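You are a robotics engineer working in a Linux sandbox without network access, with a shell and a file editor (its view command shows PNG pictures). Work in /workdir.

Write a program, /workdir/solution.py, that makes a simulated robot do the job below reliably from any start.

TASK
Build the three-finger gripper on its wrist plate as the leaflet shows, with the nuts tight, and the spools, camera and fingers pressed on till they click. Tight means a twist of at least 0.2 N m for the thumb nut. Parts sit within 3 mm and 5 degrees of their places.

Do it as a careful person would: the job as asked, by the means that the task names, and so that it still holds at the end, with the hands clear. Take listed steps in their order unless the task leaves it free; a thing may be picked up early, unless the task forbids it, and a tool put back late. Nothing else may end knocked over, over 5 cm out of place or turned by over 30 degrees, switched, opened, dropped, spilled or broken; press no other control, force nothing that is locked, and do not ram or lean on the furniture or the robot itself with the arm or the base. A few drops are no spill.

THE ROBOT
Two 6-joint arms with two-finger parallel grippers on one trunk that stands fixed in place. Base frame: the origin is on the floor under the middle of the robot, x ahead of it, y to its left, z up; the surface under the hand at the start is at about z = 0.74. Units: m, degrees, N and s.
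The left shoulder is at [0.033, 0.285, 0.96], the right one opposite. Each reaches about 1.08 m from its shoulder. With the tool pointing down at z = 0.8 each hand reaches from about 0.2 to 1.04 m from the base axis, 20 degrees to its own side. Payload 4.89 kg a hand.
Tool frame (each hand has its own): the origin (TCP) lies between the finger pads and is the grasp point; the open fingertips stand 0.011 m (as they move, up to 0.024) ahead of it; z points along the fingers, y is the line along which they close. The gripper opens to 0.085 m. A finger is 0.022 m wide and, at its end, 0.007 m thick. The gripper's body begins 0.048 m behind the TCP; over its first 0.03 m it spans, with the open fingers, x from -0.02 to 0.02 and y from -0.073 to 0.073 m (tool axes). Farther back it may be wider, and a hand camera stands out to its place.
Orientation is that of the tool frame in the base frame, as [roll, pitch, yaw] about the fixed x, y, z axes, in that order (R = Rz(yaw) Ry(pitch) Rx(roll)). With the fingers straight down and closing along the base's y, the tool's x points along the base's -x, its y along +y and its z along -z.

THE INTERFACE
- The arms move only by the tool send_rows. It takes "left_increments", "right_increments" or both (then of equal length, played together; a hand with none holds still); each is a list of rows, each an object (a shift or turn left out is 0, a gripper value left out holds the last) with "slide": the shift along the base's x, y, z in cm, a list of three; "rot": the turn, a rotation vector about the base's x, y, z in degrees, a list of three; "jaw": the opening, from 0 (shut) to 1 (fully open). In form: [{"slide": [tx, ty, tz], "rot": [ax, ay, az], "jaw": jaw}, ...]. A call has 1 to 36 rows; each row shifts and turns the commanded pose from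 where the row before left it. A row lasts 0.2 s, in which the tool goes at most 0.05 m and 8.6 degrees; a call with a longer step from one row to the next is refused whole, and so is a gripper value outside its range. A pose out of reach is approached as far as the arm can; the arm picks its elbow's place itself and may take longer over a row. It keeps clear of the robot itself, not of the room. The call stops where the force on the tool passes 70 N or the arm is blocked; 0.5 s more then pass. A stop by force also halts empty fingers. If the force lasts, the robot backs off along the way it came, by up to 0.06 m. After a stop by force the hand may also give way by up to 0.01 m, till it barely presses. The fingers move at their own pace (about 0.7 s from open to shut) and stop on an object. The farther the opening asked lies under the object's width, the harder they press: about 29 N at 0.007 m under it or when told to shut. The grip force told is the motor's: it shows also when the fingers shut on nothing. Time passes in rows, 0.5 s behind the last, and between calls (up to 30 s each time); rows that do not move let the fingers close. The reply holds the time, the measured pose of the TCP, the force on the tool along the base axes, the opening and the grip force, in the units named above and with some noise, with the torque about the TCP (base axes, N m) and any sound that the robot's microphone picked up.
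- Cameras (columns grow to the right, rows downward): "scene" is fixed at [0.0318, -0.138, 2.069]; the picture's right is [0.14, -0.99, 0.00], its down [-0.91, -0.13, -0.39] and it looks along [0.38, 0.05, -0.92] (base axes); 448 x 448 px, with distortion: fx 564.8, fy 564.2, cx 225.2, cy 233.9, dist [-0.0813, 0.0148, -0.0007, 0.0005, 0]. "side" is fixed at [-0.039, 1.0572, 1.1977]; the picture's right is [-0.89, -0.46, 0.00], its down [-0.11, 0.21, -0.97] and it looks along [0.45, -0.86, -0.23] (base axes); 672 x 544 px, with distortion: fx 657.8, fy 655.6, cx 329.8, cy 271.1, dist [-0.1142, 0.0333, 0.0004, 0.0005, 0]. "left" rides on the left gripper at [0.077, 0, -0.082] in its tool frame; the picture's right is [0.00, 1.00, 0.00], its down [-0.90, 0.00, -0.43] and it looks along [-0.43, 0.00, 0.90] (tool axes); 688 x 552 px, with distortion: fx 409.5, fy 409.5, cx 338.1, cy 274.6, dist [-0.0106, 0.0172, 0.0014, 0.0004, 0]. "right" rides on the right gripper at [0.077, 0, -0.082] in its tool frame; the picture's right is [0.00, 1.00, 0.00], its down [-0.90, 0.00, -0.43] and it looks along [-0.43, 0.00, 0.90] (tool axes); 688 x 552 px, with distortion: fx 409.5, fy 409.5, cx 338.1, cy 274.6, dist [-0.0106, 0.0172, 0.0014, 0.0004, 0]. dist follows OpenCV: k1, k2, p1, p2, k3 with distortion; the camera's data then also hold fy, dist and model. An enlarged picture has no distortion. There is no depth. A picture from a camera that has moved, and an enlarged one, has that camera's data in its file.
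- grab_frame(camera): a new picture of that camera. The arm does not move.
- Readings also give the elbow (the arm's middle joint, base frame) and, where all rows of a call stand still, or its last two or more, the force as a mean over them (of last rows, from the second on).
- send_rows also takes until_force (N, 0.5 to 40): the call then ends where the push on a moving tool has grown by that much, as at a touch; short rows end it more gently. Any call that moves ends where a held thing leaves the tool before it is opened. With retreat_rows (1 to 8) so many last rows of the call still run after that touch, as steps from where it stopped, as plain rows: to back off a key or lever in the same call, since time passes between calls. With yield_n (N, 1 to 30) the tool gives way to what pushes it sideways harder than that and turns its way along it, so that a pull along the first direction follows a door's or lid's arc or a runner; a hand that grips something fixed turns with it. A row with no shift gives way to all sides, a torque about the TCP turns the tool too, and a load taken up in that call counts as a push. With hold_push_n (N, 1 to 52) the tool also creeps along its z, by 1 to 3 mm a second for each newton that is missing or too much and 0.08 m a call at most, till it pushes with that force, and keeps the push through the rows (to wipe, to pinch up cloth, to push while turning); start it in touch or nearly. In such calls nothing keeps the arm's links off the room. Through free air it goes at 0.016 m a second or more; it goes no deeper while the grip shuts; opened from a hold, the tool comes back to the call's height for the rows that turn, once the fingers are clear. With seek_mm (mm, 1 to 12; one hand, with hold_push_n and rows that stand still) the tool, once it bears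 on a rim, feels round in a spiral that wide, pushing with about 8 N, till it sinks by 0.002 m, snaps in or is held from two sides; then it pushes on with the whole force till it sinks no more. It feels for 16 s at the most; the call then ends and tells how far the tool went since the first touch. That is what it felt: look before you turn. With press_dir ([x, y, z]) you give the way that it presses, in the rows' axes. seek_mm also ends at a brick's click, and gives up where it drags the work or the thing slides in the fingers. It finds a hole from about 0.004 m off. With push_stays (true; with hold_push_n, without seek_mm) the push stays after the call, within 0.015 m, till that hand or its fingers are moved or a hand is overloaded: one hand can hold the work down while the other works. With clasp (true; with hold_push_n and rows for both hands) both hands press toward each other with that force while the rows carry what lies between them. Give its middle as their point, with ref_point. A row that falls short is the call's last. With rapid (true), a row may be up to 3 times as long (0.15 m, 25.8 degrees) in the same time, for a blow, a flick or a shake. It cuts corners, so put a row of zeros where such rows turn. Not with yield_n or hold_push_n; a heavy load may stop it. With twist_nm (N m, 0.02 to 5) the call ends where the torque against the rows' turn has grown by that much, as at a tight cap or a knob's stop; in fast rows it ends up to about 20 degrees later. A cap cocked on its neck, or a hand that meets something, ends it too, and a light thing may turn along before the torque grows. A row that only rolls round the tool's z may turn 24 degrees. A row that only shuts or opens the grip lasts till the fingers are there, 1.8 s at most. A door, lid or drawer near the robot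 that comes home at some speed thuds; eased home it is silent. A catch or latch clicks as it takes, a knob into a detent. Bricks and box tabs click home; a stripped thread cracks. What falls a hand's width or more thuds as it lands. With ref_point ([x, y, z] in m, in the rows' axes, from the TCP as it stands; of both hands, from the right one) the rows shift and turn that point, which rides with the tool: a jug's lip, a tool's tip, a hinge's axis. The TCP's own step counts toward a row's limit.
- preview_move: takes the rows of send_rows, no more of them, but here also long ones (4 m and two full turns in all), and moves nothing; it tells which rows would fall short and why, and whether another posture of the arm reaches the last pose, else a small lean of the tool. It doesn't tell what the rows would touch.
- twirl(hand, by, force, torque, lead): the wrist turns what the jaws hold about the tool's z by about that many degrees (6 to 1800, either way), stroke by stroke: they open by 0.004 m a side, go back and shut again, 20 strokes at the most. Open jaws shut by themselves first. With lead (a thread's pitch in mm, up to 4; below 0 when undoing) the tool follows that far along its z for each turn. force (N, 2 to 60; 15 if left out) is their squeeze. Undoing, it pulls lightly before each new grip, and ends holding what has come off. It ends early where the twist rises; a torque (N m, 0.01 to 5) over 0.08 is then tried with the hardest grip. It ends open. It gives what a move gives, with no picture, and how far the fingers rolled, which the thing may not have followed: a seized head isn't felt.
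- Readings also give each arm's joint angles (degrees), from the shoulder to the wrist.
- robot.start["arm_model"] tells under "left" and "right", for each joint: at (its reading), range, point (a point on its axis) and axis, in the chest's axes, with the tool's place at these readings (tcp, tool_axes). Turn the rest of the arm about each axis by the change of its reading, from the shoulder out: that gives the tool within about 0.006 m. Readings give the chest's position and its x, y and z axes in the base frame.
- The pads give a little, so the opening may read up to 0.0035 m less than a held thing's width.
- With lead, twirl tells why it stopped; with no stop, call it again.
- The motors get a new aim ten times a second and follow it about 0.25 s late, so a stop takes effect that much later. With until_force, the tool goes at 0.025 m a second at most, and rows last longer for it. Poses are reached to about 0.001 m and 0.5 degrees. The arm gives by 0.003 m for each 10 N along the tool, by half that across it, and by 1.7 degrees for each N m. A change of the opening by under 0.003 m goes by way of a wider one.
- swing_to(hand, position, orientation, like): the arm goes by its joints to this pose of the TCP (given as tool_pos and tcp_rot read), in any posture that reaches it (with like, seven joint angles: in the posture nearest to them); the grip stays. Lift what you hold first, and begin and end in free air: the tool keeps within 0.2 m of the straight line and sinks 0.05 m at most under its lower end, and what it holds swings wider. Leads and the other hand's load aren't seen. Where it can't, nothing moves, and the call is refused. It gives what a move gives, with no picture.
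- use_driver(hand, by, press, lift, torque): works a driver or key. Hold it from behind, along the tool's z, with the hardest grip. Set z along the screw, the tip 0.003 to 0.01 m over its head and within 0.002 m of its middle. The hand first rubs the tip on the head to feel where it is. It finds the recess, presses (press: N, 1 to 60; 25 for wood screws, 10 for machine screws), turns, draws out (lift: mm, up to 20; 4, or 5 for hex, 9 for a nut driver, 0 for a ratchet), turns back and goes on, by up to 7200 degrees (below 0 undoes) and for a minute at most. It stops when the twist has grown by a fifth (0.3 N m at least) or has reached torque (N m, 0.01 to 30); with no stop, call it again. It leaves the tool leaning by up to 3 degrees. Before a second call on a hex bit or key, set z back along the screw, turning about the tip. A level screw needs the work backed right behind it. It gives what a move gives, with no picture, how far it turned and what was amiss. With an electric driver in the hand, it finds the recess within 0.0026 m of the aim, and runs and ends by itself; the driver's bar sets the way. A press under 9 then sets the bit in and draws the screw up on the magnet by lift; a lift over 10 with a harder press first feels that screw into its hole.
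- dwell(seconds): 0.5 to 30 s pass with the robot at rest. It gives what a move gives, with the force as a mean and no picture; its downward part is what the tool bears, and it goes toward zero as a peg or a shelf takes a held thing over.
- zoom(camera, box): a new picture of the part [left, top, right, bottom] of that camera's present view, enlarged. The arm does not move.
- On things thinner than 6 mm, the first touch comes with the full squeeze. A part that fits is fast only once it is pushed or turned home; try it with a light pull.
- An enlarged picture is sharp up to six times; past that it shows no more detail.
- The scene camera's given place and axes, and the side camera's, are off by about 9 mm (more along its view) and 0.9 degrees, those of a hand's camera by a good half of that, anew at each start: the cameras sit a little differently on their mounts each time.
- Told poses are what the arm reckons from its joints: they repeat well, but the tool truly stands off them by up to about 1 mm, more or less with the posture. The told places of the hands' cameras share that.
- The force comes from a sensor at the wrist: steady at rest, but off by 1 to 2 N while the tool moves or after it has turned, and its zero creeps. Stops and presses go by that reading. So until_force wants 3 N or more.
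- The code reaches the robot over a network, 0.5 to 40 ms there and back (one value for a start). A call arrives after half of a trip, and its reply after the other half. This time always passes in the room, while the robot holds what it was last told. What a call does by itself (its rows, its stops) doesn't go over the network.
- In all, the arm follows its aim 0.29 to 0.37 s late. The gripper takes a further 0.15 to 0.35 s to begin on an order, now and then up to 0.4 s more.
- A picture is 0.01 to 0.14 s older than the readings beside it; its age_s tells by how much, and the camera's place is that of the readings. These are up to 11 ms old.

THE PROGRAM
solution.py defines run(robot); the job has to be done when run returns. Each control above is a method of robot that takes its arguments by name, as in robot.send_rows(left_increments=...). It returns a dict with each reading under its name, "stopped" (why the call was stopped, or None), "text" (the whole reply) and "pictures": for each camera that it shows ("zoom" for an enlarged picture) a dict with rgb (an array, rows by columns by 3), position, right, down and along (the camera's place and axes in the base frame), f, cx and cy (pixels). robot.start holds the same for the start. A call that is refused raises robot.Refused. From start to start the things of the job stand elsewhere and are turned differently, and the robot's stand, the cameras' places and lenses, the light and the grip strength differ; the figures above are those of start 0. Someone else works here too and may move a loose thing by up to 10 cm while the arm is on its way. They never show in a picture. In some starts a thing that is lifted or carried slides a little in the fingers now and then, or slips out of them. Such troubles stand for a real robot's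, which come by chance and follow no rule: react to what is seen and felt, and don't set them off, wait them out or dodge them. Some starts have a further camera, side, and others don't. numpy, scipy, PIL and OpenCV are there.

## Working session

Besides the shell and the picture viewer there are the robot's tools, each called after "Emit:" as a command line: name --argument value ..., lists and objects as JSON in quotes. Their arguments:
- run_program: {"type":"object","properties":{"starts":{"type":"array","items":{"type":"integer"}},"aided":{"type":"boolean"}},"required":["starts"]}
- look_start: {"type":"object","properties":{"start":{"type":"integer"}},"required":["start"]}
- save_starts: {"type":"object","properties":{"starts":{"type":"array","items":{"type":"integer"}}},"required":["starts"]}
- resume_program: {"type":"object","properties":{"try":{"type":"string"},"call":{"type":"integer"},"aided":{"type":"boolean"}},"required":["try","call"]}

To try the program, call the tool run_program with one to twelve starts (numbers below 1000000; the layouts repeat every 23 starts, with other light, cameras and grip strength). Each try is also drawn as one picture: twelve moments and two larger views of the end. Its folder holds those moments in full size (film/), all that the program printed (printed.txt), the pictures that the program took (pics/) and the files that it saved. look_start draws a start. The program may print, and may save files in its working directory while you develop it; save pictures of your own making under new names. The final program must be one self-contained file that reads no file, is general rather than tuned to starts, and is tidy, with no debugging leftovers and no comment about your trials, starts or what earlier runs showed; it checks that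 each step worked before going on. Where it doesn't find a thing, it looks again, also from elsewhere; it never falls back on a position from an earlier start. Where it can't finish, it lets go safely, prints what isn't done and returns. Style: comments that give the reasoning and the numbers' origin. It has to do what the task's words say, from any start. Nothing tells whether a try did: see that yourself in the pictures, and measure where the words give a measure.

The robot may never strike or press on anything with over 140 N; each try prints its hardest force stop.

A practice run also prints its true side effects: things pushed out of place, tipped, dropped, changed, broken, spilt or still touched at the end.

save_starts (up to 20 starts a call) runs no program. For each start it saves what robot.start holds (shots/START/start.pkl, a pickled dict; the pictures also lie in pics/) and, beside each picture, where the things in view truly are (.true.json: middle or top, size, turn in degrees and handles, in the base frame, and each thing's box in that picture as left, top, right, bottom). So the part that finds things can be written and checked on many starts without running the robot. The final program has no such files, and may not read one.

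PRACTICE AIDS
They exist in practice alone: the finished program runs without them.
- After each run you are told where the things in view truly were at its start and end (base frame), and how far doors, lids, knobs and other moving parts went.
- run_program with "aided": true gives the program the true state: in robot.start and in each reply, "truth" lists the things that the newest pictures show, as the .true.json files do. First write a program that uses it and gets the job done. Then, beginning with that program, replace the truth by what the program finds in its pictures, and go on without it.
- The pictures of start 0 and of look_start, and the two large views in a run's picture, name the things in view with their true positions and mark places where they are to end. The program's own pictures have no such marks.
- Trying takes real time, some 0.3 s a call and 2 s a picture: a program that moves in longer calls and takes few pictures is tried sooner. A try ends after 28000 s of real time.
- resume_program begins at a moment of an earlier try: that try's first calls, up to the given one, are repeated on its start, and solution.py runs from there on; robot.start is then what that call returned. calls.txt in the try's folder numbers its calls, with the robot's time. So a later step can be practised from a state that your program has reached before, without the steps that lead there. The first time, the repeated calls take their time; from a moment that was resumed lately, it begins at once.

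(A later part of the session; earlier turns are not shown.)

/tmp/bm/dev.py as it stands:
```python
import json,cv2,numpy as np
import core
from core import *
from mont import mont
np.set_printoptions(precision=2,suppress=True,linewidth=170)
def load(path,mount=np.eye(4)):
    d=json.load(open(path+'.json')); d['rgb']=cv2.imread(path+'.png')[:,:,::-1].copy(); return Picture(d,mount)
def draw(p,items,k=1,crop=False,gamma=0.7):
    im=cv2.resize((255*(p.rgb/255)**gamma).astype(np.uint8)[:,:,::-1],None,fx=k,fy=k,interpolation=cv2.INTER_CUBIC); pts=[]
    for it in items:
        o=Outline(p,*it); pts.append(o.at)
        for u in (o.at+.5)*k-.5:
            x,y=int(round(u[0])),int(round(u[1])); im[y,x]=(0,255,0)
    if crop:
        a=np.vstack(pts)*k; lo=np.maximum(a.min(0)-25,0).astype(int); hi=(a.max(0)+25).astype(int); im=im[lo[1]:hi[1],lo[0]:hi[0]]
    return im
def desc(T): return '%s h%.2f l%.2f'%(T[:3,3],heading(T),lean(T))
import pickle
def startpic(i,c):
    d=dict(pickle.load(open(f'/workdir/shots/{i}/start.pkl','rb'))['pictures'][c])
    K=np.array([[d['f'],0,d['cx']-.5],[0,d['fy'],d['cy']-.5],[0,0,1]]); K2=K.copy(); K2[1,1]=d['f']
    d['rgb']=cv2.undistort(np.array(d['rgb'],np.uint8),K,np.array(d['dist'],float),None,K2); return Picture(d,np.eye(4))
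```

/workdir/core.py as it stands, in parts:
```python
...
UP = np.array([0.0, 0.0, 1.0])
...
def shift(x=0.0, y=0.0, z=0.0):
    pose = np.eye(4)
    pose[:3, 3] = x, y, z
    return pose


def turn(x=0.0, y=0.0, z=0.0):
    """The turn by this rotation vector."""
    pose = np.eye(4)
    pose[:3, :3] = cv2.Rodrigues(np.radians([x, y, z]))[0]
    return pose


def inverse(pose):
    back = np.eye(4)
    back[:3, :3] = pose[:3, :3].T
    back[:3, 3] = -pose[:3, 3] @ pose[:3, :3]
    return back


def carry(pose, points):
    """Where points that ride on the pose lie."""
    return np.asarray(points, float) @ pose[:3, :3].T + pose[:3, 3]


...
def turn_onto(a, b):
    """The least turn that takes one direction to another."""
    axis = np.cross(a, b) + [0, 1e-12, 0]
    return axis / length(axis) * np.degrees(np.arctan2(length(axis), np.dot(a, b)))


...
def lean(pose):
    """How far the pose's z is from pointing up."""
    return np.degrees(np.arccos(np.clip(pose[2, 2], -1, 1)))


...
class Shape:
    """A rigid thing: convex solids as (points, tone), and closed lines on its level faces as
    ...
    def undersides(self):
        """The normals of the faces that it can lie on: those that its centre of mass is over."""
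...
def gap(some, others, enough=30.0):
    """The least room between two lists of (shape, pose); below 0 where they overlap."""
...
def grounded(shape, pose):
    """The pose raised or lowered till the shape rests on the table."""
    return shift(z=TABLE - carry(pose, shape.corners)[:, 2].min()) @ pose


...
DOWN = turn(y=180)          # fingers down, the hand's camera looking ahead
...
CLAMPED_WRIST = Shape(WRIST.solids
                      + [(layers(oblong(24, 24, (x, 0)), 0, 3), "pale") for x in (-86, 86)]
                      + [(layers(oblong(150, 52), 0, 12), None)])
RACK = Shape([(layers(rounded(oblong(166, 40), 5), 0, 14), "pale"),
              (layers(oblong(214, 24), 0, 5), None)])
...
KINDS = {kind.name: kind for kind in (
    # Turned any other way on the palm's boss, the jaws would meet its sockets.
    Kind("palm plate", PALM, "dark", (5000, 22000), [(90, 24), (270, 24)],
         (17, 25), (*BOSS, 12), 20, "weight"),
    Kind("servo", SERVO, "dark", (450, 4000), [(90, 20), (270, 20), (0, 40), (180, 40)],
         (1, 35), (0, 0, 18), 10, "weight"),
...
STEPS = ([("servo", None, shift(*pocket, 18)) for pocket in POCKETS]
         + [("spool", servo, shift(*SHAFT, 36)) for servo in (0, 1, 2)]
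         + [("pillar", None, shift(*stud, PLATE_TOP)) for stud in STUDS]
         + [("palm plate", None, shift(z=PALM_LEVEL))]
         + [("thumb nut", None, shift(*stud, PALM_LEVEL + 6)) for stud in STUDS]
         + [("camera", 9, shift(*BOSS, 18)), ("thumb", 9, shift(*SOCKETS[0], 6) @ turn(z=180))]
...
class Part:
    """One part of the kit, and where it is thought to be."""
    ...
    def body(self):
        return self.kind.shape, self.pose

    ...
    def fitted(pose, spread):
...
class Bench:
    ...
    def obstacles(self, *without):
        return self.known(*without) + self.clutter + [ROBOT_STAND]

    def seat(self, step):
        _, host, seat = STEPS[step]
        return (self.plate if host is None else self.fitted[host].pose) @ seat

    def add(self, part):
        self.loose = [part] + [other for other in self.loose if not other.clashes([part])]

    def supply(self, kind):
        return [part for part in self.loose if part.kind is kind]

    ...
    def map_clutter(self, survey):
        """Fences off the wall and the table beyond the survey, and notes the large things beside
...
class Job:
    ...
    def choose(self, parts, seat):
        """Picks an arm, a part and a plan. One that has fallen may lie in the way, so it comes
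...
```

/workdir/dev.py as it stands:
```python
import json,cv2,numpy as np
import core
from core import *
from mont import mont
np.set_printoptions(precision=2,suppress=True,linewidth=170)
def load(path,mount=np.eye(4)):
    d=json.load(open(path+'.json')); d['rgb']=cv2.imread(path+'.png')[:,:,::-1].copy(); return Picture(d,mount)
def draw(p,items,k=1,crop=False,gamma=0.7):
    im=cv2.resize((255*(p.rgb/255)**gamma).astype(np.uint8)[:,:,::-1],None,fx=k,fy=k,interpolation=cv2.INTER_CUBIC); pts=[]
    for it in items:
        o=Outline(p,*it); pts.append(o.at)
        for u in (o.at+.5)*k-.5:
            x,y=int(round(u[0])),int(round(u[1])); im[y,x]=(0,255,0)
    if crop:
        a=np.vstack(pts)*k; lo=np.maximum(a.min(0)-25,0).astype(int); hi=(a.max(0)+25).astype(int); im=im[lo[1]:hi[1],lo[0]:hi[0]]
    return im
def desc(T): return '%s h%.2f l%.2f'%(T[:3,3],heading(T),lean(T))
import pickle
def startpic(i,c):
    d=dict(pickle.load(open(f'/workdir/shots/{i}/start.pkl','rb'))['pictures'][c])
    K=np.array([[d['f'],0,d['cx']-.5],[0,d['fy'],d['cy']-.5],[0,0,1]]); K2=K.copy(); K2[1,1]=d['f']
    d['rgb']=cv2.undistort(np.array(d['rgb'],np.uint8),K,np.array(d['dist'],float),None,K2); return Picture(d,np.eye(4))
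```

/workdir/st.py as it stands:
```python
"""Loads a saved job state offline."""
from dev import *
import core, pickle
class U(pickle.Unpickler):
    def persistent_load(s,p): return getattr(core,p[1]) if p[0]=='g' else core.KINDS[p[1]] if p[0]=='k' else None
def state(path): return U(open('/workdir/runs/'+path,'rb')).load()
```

```bash
cd /workdir && cat src/f_arm.py src/g_bench.py; cat rp.py; cat /tmp/t4.py /tmp/t5.py
```

```text
# ------------------------------------------------------------------------------------------------
# The arms
# ------------------------------------------------------------------------------------------------

def pointing_down(point, yaw):
    return shift(*point) @ turn(z=yaw) @ DOWN


def raised(pose, z):
    return shift(z=z - pose[2, 3]) @ pose


def line(start, goal, step=45.0):
    """Poses for rows along a straight line; a row may go 50 mm and turn 8.6 degrees."""
    move = np.r_[goal[:3, 3] - start[:3, 3], turn_between(start, goal)]
    count = int(max(length(move[:3]) / step, length(move[3:]) / 8.5)) + 1
    return [nudged(start, move * (k + 1) / count) for k in range(count)]


class Arm:
    """One arm with its gripper and camera."""

    def __init__(self, robot, name):
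        self.robot, self.name, self.reply = robot, name, robot.start
        self.side = 1 if name == "left" else -1
        self.base = 1000 * np.add(robot.start["chest position"],
                                  robot.start["arm_model"][name]["point"][0])
        self.lens = robot.start["pictures"][name]
        self.mount = np.eye(4)          # how the camera truly sits
        self.error = np.zeros(3)        # by this its told places are shifted to suit the bench
        self.bias = np.zeros(6)         # by this the tool's readings are brought to suit them
        self.asked, self.heard, self.wood = self.opening, "", None
        # Out of the other arm's way and of the scene camera's view of the work.
        self.rest = pointing_down(self.base + [360, 180 * self.side, 160], 0)

    @property
    def pose(self):
        pose = shift(*1000 * np.array(self.reply[self.name + "_tool_pos"]))
        angles = self.reply[self.name + "_tcp_rot"]
        pose[:3, :3] = Rotation.from_euler("xyz", angles, degrees=True).as_matrix()
        return nudged(pose, self.bias)

    @property
    def opening(self):
        return 1000 * self.reply[self.name + "_grip_width"]

    @property
    def lift(self):
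        """The upward force on the tool."""
        return self.reply[self.name + "_wrist_force"][2]

    def bearing(self, point):
        """Where the arm heads when its wrist is at this point: the wrist is 127 mm to one side."""
        x, y = np.asarray(point)[:2] - self.base[:2]
        return np.degrees(np.arctan2(y, x) + self.side * np.arcsin(127 / max(np.hypot(x, y), 127)))

    def posture(self, pose):
        """How far the pose is inside the arm's range (in mm or degrees, whichever is nearer its
        end), and points along the wrist and forearm. The lengths are those of the arm model."""
        wrist = carry(pose, (0, 0, -242))
        out, across = turn(z=self.bearing(wrist))[:3, :2].T
        axis = np.cross(pose[:3, 2], across)
        bend = np.degrees(np.arcsin(min(length(axis), 1)))
        axis = axis / max(length(axis), 1e-6)
        fore = wrist - 100 * axis + 127 * self.side * across
        ahead, above = (fore - self.base) @ out, fore[2] - self.base[2]
        span = np.hypot(ahead, above)
        roll = np.degrees(np.arccos(np.clip(-pose[:3, 0] @ axis, -1, 1)))
        # Nearer to its own shoulder than this, the robot holds the hand back.
        beside = length((carry(pose, HAND.corners) - self.base)[:, :2]).min()
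        slack = min(808 - span, span - 148, ahead - 70, beside - 135, bend - 25, 170 - roll)
        rise = np.arctan2(above, ahead) + np.arccos(
            np.clip((span ** 2 + 425 ** 2 - 392 ** 2) / (2 * 425 * span), -1, 1))
        elbow = self.base + 425 * (np.cos(rise) * out + np.sin(rise) * UP)
        return slack, np.vstack([wrist, wrist - 100 * axis, np.linspace(fore, elbow, 5)])

    def room(self, pose, opening, things, enough):
        """The least room between the arm at this pose and the things. Its joints are 60 mm in
        radius, and get a margin."""
        bones = self.posture(pose)[1]
        return min(hand_room(pose, opening, things, enough),
                   *(shape.distance(carry(inverse(at), bones)).min() - 78 for shape, at in things))

    def sweep(self, start, goal):
        """Poses for rows that go round the arm's base and keep the wrist within its turn."""
        def numbers(pose):
            x, y, z = pose[:3, 3] - self.base
            tilt = turn_onto(-UP, pose[:3, 2])
            bearing = self.bearing(carry(pose, (0, 0, -242)))
            yaw = bearing + wrap(heading(turn(*-tilt) @ pose) - bearing)
            return np.array([azimuth((x, y)), np.hypot(x, y), z, yaw, *tilt])

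        def pose_of(angle, radius, z, yaw, *tilt):
            point = self.base + carry(turn(z=angle), (radius, 0, z))
            return shift(*point) @ turn(*tilt) @ turn(z=yaw) @ DOWN

        first, last = numbers(start), numbers(goal)
        change = abs(last - first)
        way = length([np.radians(change[0]) * max(first[1], last[1]), change[1], change[2]])
        count = int(max(way / 45, (change[3] + length(change[4:])) / 8.3)) + 1
        return [pose_of(*row) for row in np.linspace(first, last, count + 1)[1:]]

    def call(self, control, **arguments):
        """Runs a control of the robot. Returns why it ended early, if it did so as was asked."""
        try:
            reply = getattr(self.robot, control)(**arguments)
        except self.robot.Refused as refusal:
            raise Setback(f"a move was refused ({refusal})") from None
        self.reply, why = {**self.reply, **reply}, reply.get("stopped") or ""
        self.heard += str(reply.get("heard") or "")
        if "left the tool" in why:
            raise Dropped("it slipped out of the fingers")
        if "passed its limit" in why or "blocked" in why:
            raise Setback(why)
        return why

    def follow(self, path, opening=None, **options):
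        """Plays the poses as rows. Returns whether the touch asked for ended them."""
        while path:
            path = line(self.pose, path[0], 49.5) + path[1:]
            poses, path = [self.pose] + path[:36], path[36:]
            rows = [{"slide": ((b[:3, 3] - a[:3, 3]) / 10).tolist(),
                     "rot": turn_between(a, b).round(6).tolist()} for a, b in zip(poses, poses[1:])]
            if opening is not None and opening != self.asked:
                rows[0]["jaw"], self.asked = min(opening / FULL_OPENING, 1.0), opening
            if self.call("send_rows", **{self.name + "_increments": rows}, **options):
                return True
        return False

    def move(self, goal, step=45.0, **options):
        return self.follow(line(self.pose, goal, step), **options)

    def lower(self, stages, force=6.0):
        """Goes straight down till it meets that force. Each stage is a way and its step per row:
        the arm stops 0.3 s late, which adds about 5 N for each mm of step."""
        depths = np.cumsum([way / np.ceil(way / step) for way, step in stages if way > 0
                            for _ in np.arange(np.ceil(way / step))])
        return self.follow([shift(z=-depth) @ self.pose for depth in depths], until_force=force)

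    def open_to(self, opening):
        self.follow([self.pose], opening)

    def picture(self, point, width):
        """A picture about that wide round the point, enlarged as far as it stays sharp."""
        seen = carry(inverse(self.pose @ HAND_CAMERA @ self.mount), point)
        scale = self.lens["f"] / max(seen[2], 1)
        size = np.array(self.lens["rgb"].shape[1::-1])
        half = size / 2 * np.clip(width * scale / size[0], 1 / 6, 1)
        middle = np.clip(seen[:2] * scale + [self.lens["cx"], self.lens["cy"]], half, size - half)
        self.call("zoom", camera=self.name, box=np.r_[middle - half, middle + half].tolist())
        picture = Picture(self.reply["pictures"]["zoom"], self.mount, self.error)
        # The tool's readings stand up to 1 mm off its camera's; bring them into line.
        tool = picture.told @ inverse(HAND_CAMERA)
        self.bias = self.bias + np.r_[(tool - self.pose)[:3, 3], turn_between(self.pose, tool)]
        picture.jaws = jaw_bodies(tool, self.opening + PAD_GIVE)
        return picture


# ------------------------------------------------------------------------------------------------
# What stands on the bench
# ------------------------------------------------------------------------------------------------

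def slab(xs, ys, zs):
    return Shape([(block(xs, ys, zs), None)], spacing=1000), np.eye(4)


TABLE_TOP = slab((-1500, 1500), (-1500, 1500), (0, TABLE))
ROBOT_STAND = slab((-300, 185), (-700, 700), (0, 805))
# Loose parts may be moved at any time, so the hands travel above the tallest of them everywhere.
LOOSE_LAYER = slab((0, 1500), (-1500, 1500), (0, TABLE + SERVO.height - 3))


class Part:
    """One part of the kit, and where it is thought to be."""

    def __init__(self, kind, pose):
        self.kind, self.pose = kind, pose

    @property
    def body(self):
        return self.kind.shape, self.pose

    @property
    def middle(self):
        return carry(self.pose, self.kind.shape.middle)

    @property
    def standing(self):
        """Whether it is upright on the table or in the rack."""
        return lean(self.pose) < 1 and self.pose[2, 3] < TABLE + RACK_FLOOR + 1

    def is_at(self, pose, distance=2.0, angle=3.5):
        off = inverse(pose) @ self.pose
        turned = lean(off) if self.kind.round else length(turn_between(pose, self.pose))
        middle = self.kind.shape.middle
        return length(carry(off, middle) - middle) < distance and turned < angle

    def turn_over(self):
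        middle = self.kind.shape.middle
        self.pose = self.pose @ shift(*middle) @ turn(y=180) @ shift(*-middle)

    def clashes(self, others):
        """Whether one of the others takes up the room where this part was thought to be."""
        return any(length(other.middle - self.middle) < 10 or gap([self.body], [other.body], 0) < -4
                   for other in others)


def guesses(tones, tone, spot, radius, area):
    """The kinds and poses of standing parts that might explain a patch of colour."""
    for kind in KINDS.values():
        if kind.tone == tone and kind.area[0] < area < kind.area[1]:
            poses = tones.best(kind.shape, tone, spot, 0.6 * radius + 12, 360 if kind.round else 12)
            yield from ((kind, pose) for score, pose in poses[:2] if score > 0.5)


def judge(tones, kind, pose):
    """Fits a guess to the edges. Returns a score, over 1 for a true part, and the part."""
    picture, shape = tones.picture, kind.shape
    pose, support = fit([picture], shape, pose, [4, 4, 0, 0, 0, 0 if kind.round else 10], 0,
                        tones.cover, reaches=(4, 2.5, 1.5, 0.8, 0.5))
    if (Outline(picture, shape, pose, tones.cover).share < 0.5
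            or not picture.contains(picture.project(carry(pose, shape.corners))).all()
            or gap([(shape, pose)], tones.cover, 0) < -4):
        return 0.0, None
    return support * tones.compare(shape, pose, kind.tone)[0] / kind.clarity, Part(kind, pose)


def crossing(pictures, points):
    """The point nearest to the sight lines from each picture's camera to its point."""
    rays = [point - picture.pose[:3, 3] for picture, point in zip(pictures, points)]
    across = [1.001 * np.eye(3) - np.outer(ray, ray) / (ray @ ray) for ray in rays]
    return np.linalg.solve(sum(across), sum(plane @ point for plane, point in zip(across, points)))


def identify(views, kind, point, known, fixtures):
    """Finds a part near the point, however it lies, in the Tones of pictures from several sides.
    Returns a score, over 1 for a true part, and the part."""
    shape, pictures = kind.shape, [tones.picture for tones in views]

    def colours(pose):
        return np.mean([tones.compare(shape, pose, kind.side_tone)[0] for tones in views])

    def turned(pose, angles):
        return nudged(pose, np.r_[0, 0, 0, angles], shape.middle)

    def above_table(pose):
        return max(pose, grounded(shape, pose), key=lambda pose: pose[2, 3])

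    def placed(pose, reach):
        """The pose shifted to where its colours suit all views."""
        points = [carry(tones.compare(shape, pose, kind.side_tone, reach)[1], shape.middle)
                  for tones in views]
        pose = above_table(shift(*crossing(pictures, points) - carry(pose, shape.middle)) @ pose)
        return colours(pose), pose

    def improved(score, pose):
        """The pose turned, in ever smaller steps, till its colours suit no better."""
        for angle in (12, 12, 6, 6, 3) if shape is PALM else (24, 12, 12, 6):
            for axis in np.eye(3)[:3 - kind.round]:
                score, pose = ranked([(score, pose)]
                                     + [placed(turned(pose, pose[:3, :3] @ axis * way), 6)
                                        for way in (angle, -angle)])[0]
        return score, pose

    def fitted(pose, spread):
        pose, support = fit(pictures, shape, pose, spread, 0, known,
                            reaches=(6, 6, 4, 2.5, 1.5, 0.8, 0.5))
        # It has to rest on something, and only a loose thing can have given way to it. The shapes
        # have no holes, so a finger in a slot or a socket seems to be in deeper.
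        possible = (gap([(shape, pose)], known + [TABLE_TOP]) < 3
                    and gap([(shape, pose)], fixtures + [TABLE_TOP]) > -3 - 5 * kind.top_heavy)
        return possible * support * colours(pose) / min(kind.clarity, 0.45), pose

    trials = []
    for side in kind.undersides:
        rest = above_table(turned(shift(*point - shape.middle), turn_onto(side, -UP)))
        step = 360 if kind.round and abs(side[2]) == 1 else 15 if shape is PALM else 30
        trials += ranked(placed(turned(rest, yaw * UP), 15 + shape.radius)
                         for yaw in range(0, 360, step))[:max(2, 6 // len(kind.undersides))]
    found = [(0.0, shift(*point))]
    for score, pose in [improved(*trial) for trial in ranked(trials)[:8] if trial[0] > 0.4]:
        if score > 0.55:
            score, pose = fitted(pose, [4, 4, 4, 12, 12, 12])
            # Resting on the table is likelier than any other attitude, and is known more exactly.
            if kind.round:
                pose = pose @ turn(z=azimuth(-pose[2, :3]))
            side = min(kind.undersides @ pose[:3, :3].T, key=lambda side: side[2])
            level = grounded(shape, turned(pose, turn_onto(side, -UP)))
            level_score, level = fitted(level, [2, 2, 0.1, 0, 0, 5])
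            found += [(0.9 * score, pose), (level_score, grounded(shape, level))]
    score, pose = ranked(found)[0]
    return score, Part(kind, pose)


class Bench:
    """The poses of the wrist plate, the rack and the leaflet, the loose parts, the fitted ones by
    the numbers of their steps, and whatever else stands about."""

    def __init__(self):
        self.plate = self.rack = self.leaflet = None
        self.loose, self.fitted, self.clutter = [], {}, []

    def assembly(self):
        return [(CLAMPED_WRIST, self.plate)] + [part.body for part in self.fitted.values()]

    def fixtures(self):
        return self.assembly() + [(RACK, self.rack), (LEAFLET, self.leaflet)]

    def known(self, *without):
        return self.fixtures() + [part.body for part in self.loose if part not in without]

    def obstacles(self, *without):
        return self.known(*without) + self.clutter + [ROBOT_STAND]

    def seat(self, step):
        _, host, seat = STEPS[step]
        return (self.plate if host is None else self.fitted[host].pose) @ seat

    def add(self, part):
        self.loose = [part] + [other for other in self.loose if not other.clashes([part])]

    def supply(self, kind):
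        return [part for part in self.loose if part.kind is kind]

    def surplus(self, kind):
        """How many more parts of this kind are known than needed; below 0 if some are missing."""
        return len(self.supply(kind)) - sum(name == kind.name and step not in self.fitted
                                            for step, (name, _, _) in enumerate(STEPS))

    def within(self, point):
        """Whether a point is on the free part of this job's stretch of the table."""
        x, y = (point - self.plate[:3, 3])[:2]
        return (-265 < x < 440 and abs(y) < 620
                and all(shape.distance(point) > 0 for shape, _ in self.clutter))

    def overview(self, picture):
        """Finds the plate, the rack and the leaflet in a picture of the whole table."""
        tones = Tones(picture, table_colour(picture))

        def find(shape, tone):
            """A second pass allows for the perspective at the place that the first one finds."""
            rough = tones.best(shape, tone, picture.locate(picture.size / 2, TABLE), 400, 10)
            return ranked(tones.best(shape, tone, carry(pose, shape.middle), 50, 10)[0]
                          for _, pose in rough[:4])[0]

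        plate_score, plate = find(CLAMPED_WRIST, "dark")
        tones.explain(CLAMPED_WRIST, plate)
        rack_score, rack = find(FULL_RACK, "red")
        if plate_score < 0.7 or rack_score < 0.5:
            raise Setback("the wrist plate and the rack are not in view")
        # The leaflet stands beyond the plate and faces the robot.
        beyond = shift(plate[0, 3] + 220, plate[1, 3], TABLE)
        leaflet = ranked(tones.compare(LEAFLET, beyond @ turn(z=angle - 90), "pale", 200)
                         for angle in range(-25, 26, 5))[0][1]
        self.plate, self.rack = plate, rack
        self.leaflet = fit([picture], LEAFLET, leaflet, [20, 20, 0, 0, 0, 5], 0,
                           reaches=(20, 12, 8, 5, 3))[0]

    def move_plate(self, plate):
        """The overview errs alike for all three fixtures, so they are corrected together."""
        error = shift(*(plate - self.plate)[:2, 3])
        self.plate, self.rack, self.leaflet = plate, error @ self.rack, error @ self.leaflet

    def refine(self, pictures):
        """Fits the rack and the leaflet to pictures from the hands."""
        self.rack = fit(pictures, RACK, self.rack, [6, 6, 0, 0, 0, 3], 0, reaches=(8, 6, 3, 1.5))[0]
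        self.leaflet = fit(pictures, LEAFLET, self.leaflet, [12, 12, 0, 0, 0, 3], 0,
                           reaches=(20, 15, 10, 6, 3))[0]

    def map_clutter(self, survey):
        """Fences off the wall and the table beyond the survey, and notes the large things beside
        the kit as blocks as high as the tallest of them, a box with a webcam on it."""
        (x, y), top = self.plate[:2, 3], TABLE + 135
        self.clutter = [slab((x + 450, 2000), (-2000, 2000), (0, 2000))]
        self.clutter += [slab((x - 260, 2000), (y + 640 * side, 2000 * side), (0, top))
                         for side in (-1, 1)]
        xs, ys = np.arange(-240, 331, 10), np.arange(-640, 641, 10)
        cells = self.plate[:3, 3] + block(xs, ys, [0])
        taken = np.zeros(len(cells), bool)
        for picture, wood in survey:
            tones, pixels = Tones(picture, wood, self.known()), picture.project(cells)
            strange = sample(tones.maps["any"] * (1 - tones.spent), pixels[None])[0]
            taken |= (strange > 0.7) & picture.contains(pixels)
        labels, count = ndimage.label(ndimage.binary_opening(taken.reshape(len(xs), len(ys))))
        for label in range(1, count + 1):
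            patch = cells[labels.ravel() == label]
            if len(patch) > 20 and length(patch.mean(0) - self.plate[:3, 3]) > 380:
                self.clutter.append((Shape([(layers(patch[:, :2], TABLE, top), None)], spacing=10),
                                     np.eye(4)))

    def notice(self, picture, wood, doubtful=lambda part: False):
        """Brings the standing parts up to date with a picture. One picture doesn't tell for sure
        what a fallen part is, nor which way up, so doubtful ones in new places are left out."""
        seen, kept = [], [part for part in self.loose if not part.standing]
        tones = Tones(picture, wood,
                      self.assembly() + [(LEAFLET, self.leaflet)] + [part.body for part in kept])

        def accept(trials):
            score, part = (ranked(judge(tones, *trial) for trial in trials) + [(0, None)])[0]
            if score > 1:
                seen.append(part)
                tones.explain(*part.body)
            return score > 1

        standing = [part for part in self.loose if part.standing]
        for part in sorted(standing, key=lambda part: -part.kind.shape.height):
            shown = picture.shows(carry(part.pose, part.kind.shape.corners), tones.cover, 0).mean()
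            colour, pose = tones.compare(*part.body, part.kind.tone, 5) if shown else (0, None)
            if colour > 0.5 and accept([(part.kind, pose)]):
                continue
            if colour > 0.5 and shown < 1:
                tones.explain(*part.body)
            if colour > 0.5 or shown < 0.7:
                kept.append(part)
        for slot in RACK_SLOTS:
            foot = self.rack @ shift(*slot, RACK_FLOOR)
            if (picture.contains(picture.project(foot[:3, 3]))
                    and all(length((part.pose - foot)[:3, 3]) > 20 for part in seen + kept)):
                accept((kind, tones.compare(kind.shape, foot @ turn(z=facing), "red", 8)[1])
                       for kind in (KINDS["thumb"], KINDS["finger"]) for facing in (0, 180))
        tones.explain(RACK, self.rack)
        for tone in ("dark", "gold", "teal", "pale"):
            tried = []
            while spots := [spot for spot in tones.spots(tone, 20) if spot[2] not in tried]:
                tried.append(spots[0][2])
                accept(guesses(tones, tone, *spots[0]))
        self.loose = seen + [part for part in kept if not part.clashes(seen)]
        for part in seen:
            if doubtful(part) and not any(part.is_at(old.pose, 8, 10) for old in standing):
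                self.loose.remove(part)
"""Replays prepare() on the pictures of a clean run."""
from st import *
from pv import zooms
import json, os
class Fake:
    class Refused(Exception): pass
    def __init__(s,r):
        n=int(r.split('_')[1]); s.start=pickle.load(open(f'/workdir/shots/{n if os.path.exists(f"/workdir/shots/{n}") else n%23}/start.pkl','rb')); s.Z=iter(zooms(r).values()); s.r=dict(s.start)
    def send_rows(s,**k):
        for a in ('left','right'):
            for row in k.get(a+'_increments',[]):
                s.r[a+'_tool_pos']=np.add(s.r[a+'_tool_pos'],np.array(row['slide'])/100)
                s.r[a+'_tcp_rot']=(Rotation.from_rotvec(row['rot'],degrees=True)*Rotation.from_euler('xyz',s.r[a+'_tcp_rot'],degrees=True)).as_euler('xyz',degrees=True)
                if 'jaw' in row: s.r[a+'_grip_width']=row['jaw']*.085
        return dict(s.r)
    def zoom(s,**k): return {**s.r,'pictures':{'zoom':data(next(s.Z))}}
def data(z): return {**json.load(open(z+'.json')),'rgb':cv2.imread(z+'.png')[:,:,::-1]}
names={id(v):k for k,v in vars(core).items() if isinstance(v,Shape)}
class P(pickle.Pickler):
    def persistent_id(s,o):
        if isinstance(o,Shape) and id(o) in names: return ('g',names[id(o)])
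        if isinstance(o,Kind): return ('k',o.name)
        if isinstance(o,Fake): return ('r','')
def job(r,steps=0,keep=None):
    f=f'/workdir/tmp/job_{r}.pkl'
    if not os.path.exists(f): j=Job(Fake(r)); j.prepare(); P(open(f,'wb')).dump(j)
    j=U(open(f,'rb')).load(); b=j.bench
    for q in range(steps):
        k=KINDS[STEPS[q][0]]; b.loose.remove(max(b.supply(k),key=lambda p:length(p.middle[:2]-keep) if keep else 0)); b.fitted[q]=Part(k,b.seat(q))
    return j
def pic(j,r,call,opening=85,arm='right'):
    a=getattr(j,arm); p=Picture(data(zooms(r)[call]),a.mount,a.error); p.jaws=jaw_bodies(p.told@inverse(HAND_CAMERA),opening+.3); return p
import sys; sys.path.insert(0,'/workdir')
from rp import *
j=job('22_16',8,(520,-280)); b=j.bench; k=KINDS['pillar']; part=b.supply(k)[0]; print(part.middle, gap([part.body],b.fixtures()))
p=pic(j,'22_16',131,29); t=Tones(p,j.right.wood,b.assembly()); print('hover',t.compare(*part.body,'pale',5)[0],judge(t,k,part.pose)[0],fit([p],k.shape,part.pose,[2,2,0,0,0,0],0,b.assembly(),reaches=(2.5,1.5,.8,.5))[1])
b.loose.remove(part)
for cs in ((151,153,155),(217,219,221),(271,273,275)):
    V=[Tones(pic(j,'22_16',c),j.right.wood,b.known(),'pale') for c in cs]
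    s,q=identify(V,k,part.middle,b.known(),b.fixtures()); print(cs,s,q.middle,lean(q.pose))
    pose,s=fit([v.picture for v in V],k.shape,part.pose,[2,2,0,0,0,0],0,b.known(),reaches=(2.5,1.5,.8,.5)); print('  true',s,[v.compare(k.shape,pose,'pale')[0] for v in V])
import sys; sys.path.insert(0,'/workdir')
from rp import *
from meta import metas, mpic
for run,c in (('019_start12',184),('019_start7',159)):
    m=[m for m in metas(run) if m['call']==c][0]; print(run,fit([mpic(m)],FINGER,m['bodies'][0][1],[1.5,1.5,0,0,0,2],0,[],reaches=(2.5,1.5,.8,.5))[1])
j=job('22_16',8,(520,-280)); b=j.bench; k=KINDS['pillar']; part=b.supply(k)[0]; b.loose.remove(part)
for cs in ((133,135,137),):
    j.views=lambda *a:(pic(j,'22_16',c) for c in cs); j.arm=j.right
    S=j.suspects(k,part.middle,0); print(S)
for cs in ((139,141,143),(145,147,149),(151,153,155),(157,159,161),(217,219,221)):
    V=[Tones(pic(j,'22_16',c),j.right.wood,b.known(),'pale') for c in cs]
    pt=crossing([v.picture for v in V],[v.picture.locate(v.picture.size/2,760) for v in V])
    s,q=identify(V,k,pt,b.known(),b.fixtures()); print(cs,pt,s,q.middle,lean(q.pose))
ims=[]
for c,o in ((131,29),(151,85),(217,85)):
    p=pic(j,'22_16',c,o); t=Tones(p,j.right.wood,b.known(),'pale'); x,y=p.project(part.middle+[0,6.5,21]).round().astype(int); rel=(p.smooth[y,x]+4)/j.right.wood; print(c,rel,np.log(rel/rel[1]))
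    ims+=[draw(p,[]),cv2.cvtColor((255*t.maps['pale']).astype(np.uint8),cv2.COLOR_GRAY2BGR)]
mont(ims,4,'tmp/m.png',.5)
```

```bash
cd /workdir && cat tc.py ed.py build.sh; nproc; cat x_stress.py x_fing.py
```

```text
"""tc.py: chains the planners on random fallen parts and counts the regrasps."""
from st import *
import sys,time,os
from multiprocessing import Pool
def one(n):
    rng=np.random.default_rng(n); s=[0,2,4,5,8,10,11,12][n%8]; j=state(f'015_start{s}/state_032.pkl'); b=j.bench; j.stumped=0
    old=b.clutter; b.map_clutter([]); b.clutter+=[(Shape([(c.corners*[1,1,1.8]-[0,0,592],None)],spacing=10),p) for c,p in old]
    step=int(rng.choice(eval(os.environ.get("STEPS","[0,1,3,4,6,7,10,11,13,14,15,16,17,18]")))); 
    for q in range(step):
        k=KINDS[STEPS[q][0]]; b.loose.remove(b.supply(k)[0]); b.fitted[q]=Part(k,b.seat(q))
    k=KINDS[STEPS[step][0]]; p0=b.supply(k)[0]; b.loose.remove(p0)
    while True:
        side=k.undersides[rng.integers(len(k.undersides))]
        pose=grounded(k.shape,shift(*p0.pose[:2,3]+rng.normal(0,70,2))@turn(z=rng.uniform(0,360))@turn(*turn_onto(side,-UP))@shift(*-k.shape.middle)); p=Part(k,pose)
        if gap([p.body],b.obstacles())>0 and p.middle[0]>b.plate[0,3]-255 and not (k.tone=='red' and lean(pose)>170) and lean(pose)>1: break
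    b.add(p); out='%d s%d %s %s L%.0f:'%(n,s,k.name,p.middle[:2].round(),lean(pose)); t=time.time(); cnt=0
    try:
        for cnt in range(6):
            arm,part,grip,w,spin=j.choose([p],b.seat(step)); j.arm=arm
            if spin is not None: out+=" FIT %s w%.0f z%.0f %.0f/%.0f"%(arm.name[0],w,grip[2,3],lean(p.pose@grip@DOWN),lean(grip@DOWN)); break
            j.tried.append(p.pose@grip); b.loose.remove(p); j.held=Part(k,inverse(grip)); arm.reply=dict(arm.reply); arm.reply[arm.name+'_grip_width']=w/1000; arm.reply[arm.name+'_tool_pos']=p.middle/1000
            r=j.plan_rest(); j.tried+=5*[r@grip]; out+=' %s w%.0f %.0f/%.0f>L%.0f'%(arm.name[0],w,lean(p.pose@grip@DOWN),lean(r@grip@DOWN),lean(r)); p=Part(k,r); b.add(p); j.held=None
    except Setback as e: out+=' FAIL '+str(e); cnt=9
    return cnt-(lean(pose)>120), out+' %.0fs'%(time.time()-t)
if __name__=='__main__':
    with Pool(2) as P: R=P.map(one,eval(sys.argv[1]),1)
    import collections; print(collections.Counter(r[0] for r in R))
    for c,o in R:
        if c>int(sys.argv[2]): print(o)
def sub(path, a, b, count=1):
    path='/workdir/'+path
    s=open(path).read(); assert a in s, (path,a); open(path,'w').write(s.replace(a,b,count))
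def between(path, a, b, new):
    path='/workdir/'+path
    s=open(path).read(); i=s.index(a); j=s.index(b,i) if b else len(s); open(path,'w').write(s[:i]+new+s[j:])
#!/bin/bash
# build.sh [extra files]: with extras, the program with its development hooks; else the clean program
cd /workdir; cat src/*.py > hooked.py
grep -v -E '^\s*(note|show|show_all)\(' hooked.py > core.py
if [ $# -gt 0 ]; then cat hooked.py "$@" > solution.py; else cp core.py solution.py; fi
2

# Development only: drops parts on purpose to exercise the recovery, and skips the slow twirls.
_line_up, _sight = Job.line_up, Job.sight
def _dropping(self, step, spin):
    rng = np.random.default_rng(int(self.robot.start['pictures']['scene']['f'] * 10) + 1000 * step + SEED)
    done = self.__dict__.setdefault('dropped', set())
    if rng.random() < SHARE.get(self.held.kind.name, 0.3) and step not in done:
        done.add(step); arm, kind = self.arm, self.held.kind
        def call(control, **k):
            del arm.call
            rows = k[arm.name + '_increments']; n = int(rng.integers(3, max(4, min(15, len(rows) - 3))))
            arm.asked = arm.opening + 3.5; rows[n]['jaw'] = arm.asked / 85
            arm.call(control, **{arm.name + '_increments': rows[:n + 3]})
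            note("  DROP", kind.name, arm.pose[:3, 3], n, len(rows))
            raise Dropped("dropped on purpose")
        arm.call = call
    return _line_up(self, step, spin)
Job.line_up = _dropping
Job.tighten = lambda self, seat: True
Job.sight = lambda self, kind, seat: Part(kind, seat) if kind.joint == "thread" and self.fast else _sight(self, kind, seat)
def _build(self):
    failed = set()
    for step, (name, host, _) in enumerate(STEPS):
        if step in self.bench.fitted or host in failed: continue
        try: self.step(step)
        except Exception as why:
            note("FAILED", name, traceback.format_exc()[-600:] if not isinstance(why, Setback) else why); failed.add(step)
            break
    note("END failed", failed)
Job.build = _build
SEED, SHARE = 1, {"palm plate": 0.9, "thumb nut": 0.6, "camera": 0.5}

# Development only: drops parts on purpose to exercise the recovery, and skips the slow twirls.
_line_up, _sight = Job.line_up, Job.sight
def _dropping(self, step, spin):
    rng = np.random.default_rng(int(self.robot.start['pictures']['scene']['f'] * 10) + 1000 * step + SEED)
    done = self.__dict__.setdefault('dropped', set())
    if rng.random() < SHARE.get(self.held.kind.name, 0.3) and step not in done:
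        done.add(step); arm, kind = self.arm, self.held.kind
        def call(control, **k):
            del arm.call
            rows = k[arm.name + '_increments']; n = int(rng.integers(3, max(4, min(15, len(rows) - 3))))
            arm.asked = arm.opening + 3.5; rows[n]['jaw'] = arm.asked / 85
            arm.call(control, **{arm.name + '_increments': rows[:n + 3]})
            note("  DROP", kind.name, arm.pose[:3, 3], n, len(rows))
            raise Dropped("dropped on purpose")
        arm.call = call
    return _line_up(self, step, spin)
Job.line_up = _dropping
Job.tighten = lambda self, seat: True
Job.sight = lambda self, kind, seat: Part(kind, seat) if kind.joint == "thread" and self.fast else _sight(self, kind, seat)
def _build(self):
    failed = set()
    for step, (name, host, _) in enumerate(STEPS):
        if step in self.bench.fitted or host in failed or step not in (6,7,8,9,13,14,15,16): continue
        try: self.step(step)
        except Exception as why:
            note("FAILED", name, traceback.format_exc()[-600:] if not isinstance(why, Setback) else why); failed.add(step)
            break
    note("END failed", failed)
Job.build = _build
SEED, SHARE = 2, {"palm plate": 0.0, "pillar": 0.0, "camera": 0.4, "thumb": 1, "finger": 0.8}
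```

```bash
cd /workdir && cat > tw.py <<'EOF'
"""tw.py: random fallen parts that touch a fixture; counts those with no grip."""
from st import *
import sys,time,os,collections
from multiprocessing import Pool
def case(n):
    rng=np.random.default_rng(n); s=[0,2,4,5,8,10,11,12][n%8]; j=state(f'015_start{s}/state_032.pkl'); b=j.bench; j.stumped=0
    old=b.clutter; b.map_clutter([]); b.clutter+=[(Shape([(c.corners*[1,1,1.8]-[0,0,592],None)],spacing=10),p) for c,p in old]
    step=int(rng.choice(eval(os.environ.get("STEPS","[0,1,3,4,6,7,10,11,13,14,15,16,17,18]"))))
    for q in range(step):
        k=KINDS[STEPS[q][0]]; b.loose.remove(b.supply(k)[0]); b.fitted[q]=Part(k,b.seat(q))
    k=KINDS[STEPS[step][0]]; p0=b.supply(k)[0]; b.loose.remove(p0)
    which=rng.choice(['plate','plate','plate','rack']); body=(CLAMPED_WRIST,b.plate) if which=='plate' else (RACK,b.rack)
    while True:
        side=k.undersides[rng.integers(len(k.undersides))]; a=rng.uniform(0,360)
        R=turn(z=rng.uniform(0,360))@turn(*turn_onto(side,-UP))@shift(*-k.shape.middle)
        if (k.tone=='red' and lean(R)>170) or lean(R)<1: continue
        d=200
        while True:
            pose=grounded(k.shape,shift(*body[1][:2,3]+carry(turn(z=a),(d,0,0))[:2])@R); g=gap([(k.shape,pose)],[body])
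            if g<0.5: break
            d-=g*0.9
        p=Part(k,pose)
        if gap([p.body],b.obstacles())>0: break
    b.add(p); return j,p,step,which
def one(n):
    j,p,step,which=case(n); b=j.bench; k=p.kind
    out='%d %s %s %s L%.0f:'%(n,which,k.name,carry(inverse(b.plate if which=='plate' else b.rack),p.middle)[:2].round(),lean(p.pose)); t=time.time(); ok=1
    try:
        arm,part,grip,w,spin=j.choose([p],b.seat(step)); out+=" %s w%.0f tilt %.0f"%(arm.name[0],w,lean(part.pose@grip@DOWN))
    except Setback as e: out+=' FAIL '+str(e); ok=0
    return ok,k.name,out+' %.0fs'%(time.time()-t),n
if __name__=='__main__':
    with Pool(2) as P: R=P.map(one,eval(sys.argv[1]),1)
    print(sorted(collections.Counter((r[1],r[0]) for r in R).items())); print([r[3] for r in R if not r[0]])
    for r in R:
        if not r[0] or len(sys.argv)>2: print(r[2])
EOF
time OMP_NUM_THREADS=1 python tw.py 'range(100)'
```

```text
Still running in the background as job /tmp/bash_jobs.1000/83f716d23930 (pid 8647).
```

```bash
cd /workdir && ps aux --sort=-%cpu | head -5; top -bn1 | head -12
```

```text
USER       PID %CPU %MEM    VSZ   RSS TTY      STAT START   TIME COMMAND
root      4535  0.6  0.0      0     0 ?        I    11:43   2:32 [kdamond.0]
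root         1  0.5  0.3  66076 13960 ?        S<Ll 00:15   6:20 /process_api --firecracker-init --addr 0.0.0.0:2024 --max-ws-buffer-size 32768 --block-local-connections --log-vsock-port 5002 --control-vsock-port 5001 --listen-vsock-port 2024 --tcp-readiness-only --auth-required
top - 18:02:47 up 17:47,  0 users,  load average: 2.18, 2.02, 1.41
Tasks: 83 total, 3 running, 80 sleep, 0 d-sleep, 0 stopped, 0 zombie
%Cpu(s):100.0 us,  0.0 sy,  0.0 ni,  0.0 id,  0.0 wa,  0.0 hi,  0.0 si,  0.0 st 
MiB Mem :   3984.7 total,   3430.3 free,    491.2 used,    359.1 buff/cache     
MiB Swap:      0.0 total,      0.0 free,      0.0 used.   3493.5 avail Mem 

  PID USER      PR  NI    VIRT    RES    SHR S  %CPU  %MEM     TIME+ COMMAND
 8651 agent     20   0  403868  68976  16636 R 100.0   1.7  16:14.22 python3.13
 8652 agent     20   0  403832  68940  16636 R  97.7   1.7  16:12.69 python3.13
    1 root      10 -10   66076  13960  10036 S   4.9   0.3   6:20.56 process_a+
 4535 root      20   0       0      0      0 I   4.9   0.0   2:32.94 kdamond.0
    2 root      20   0       0      0      0 S   0.0   0.0   0:00.01 kthreadd
```

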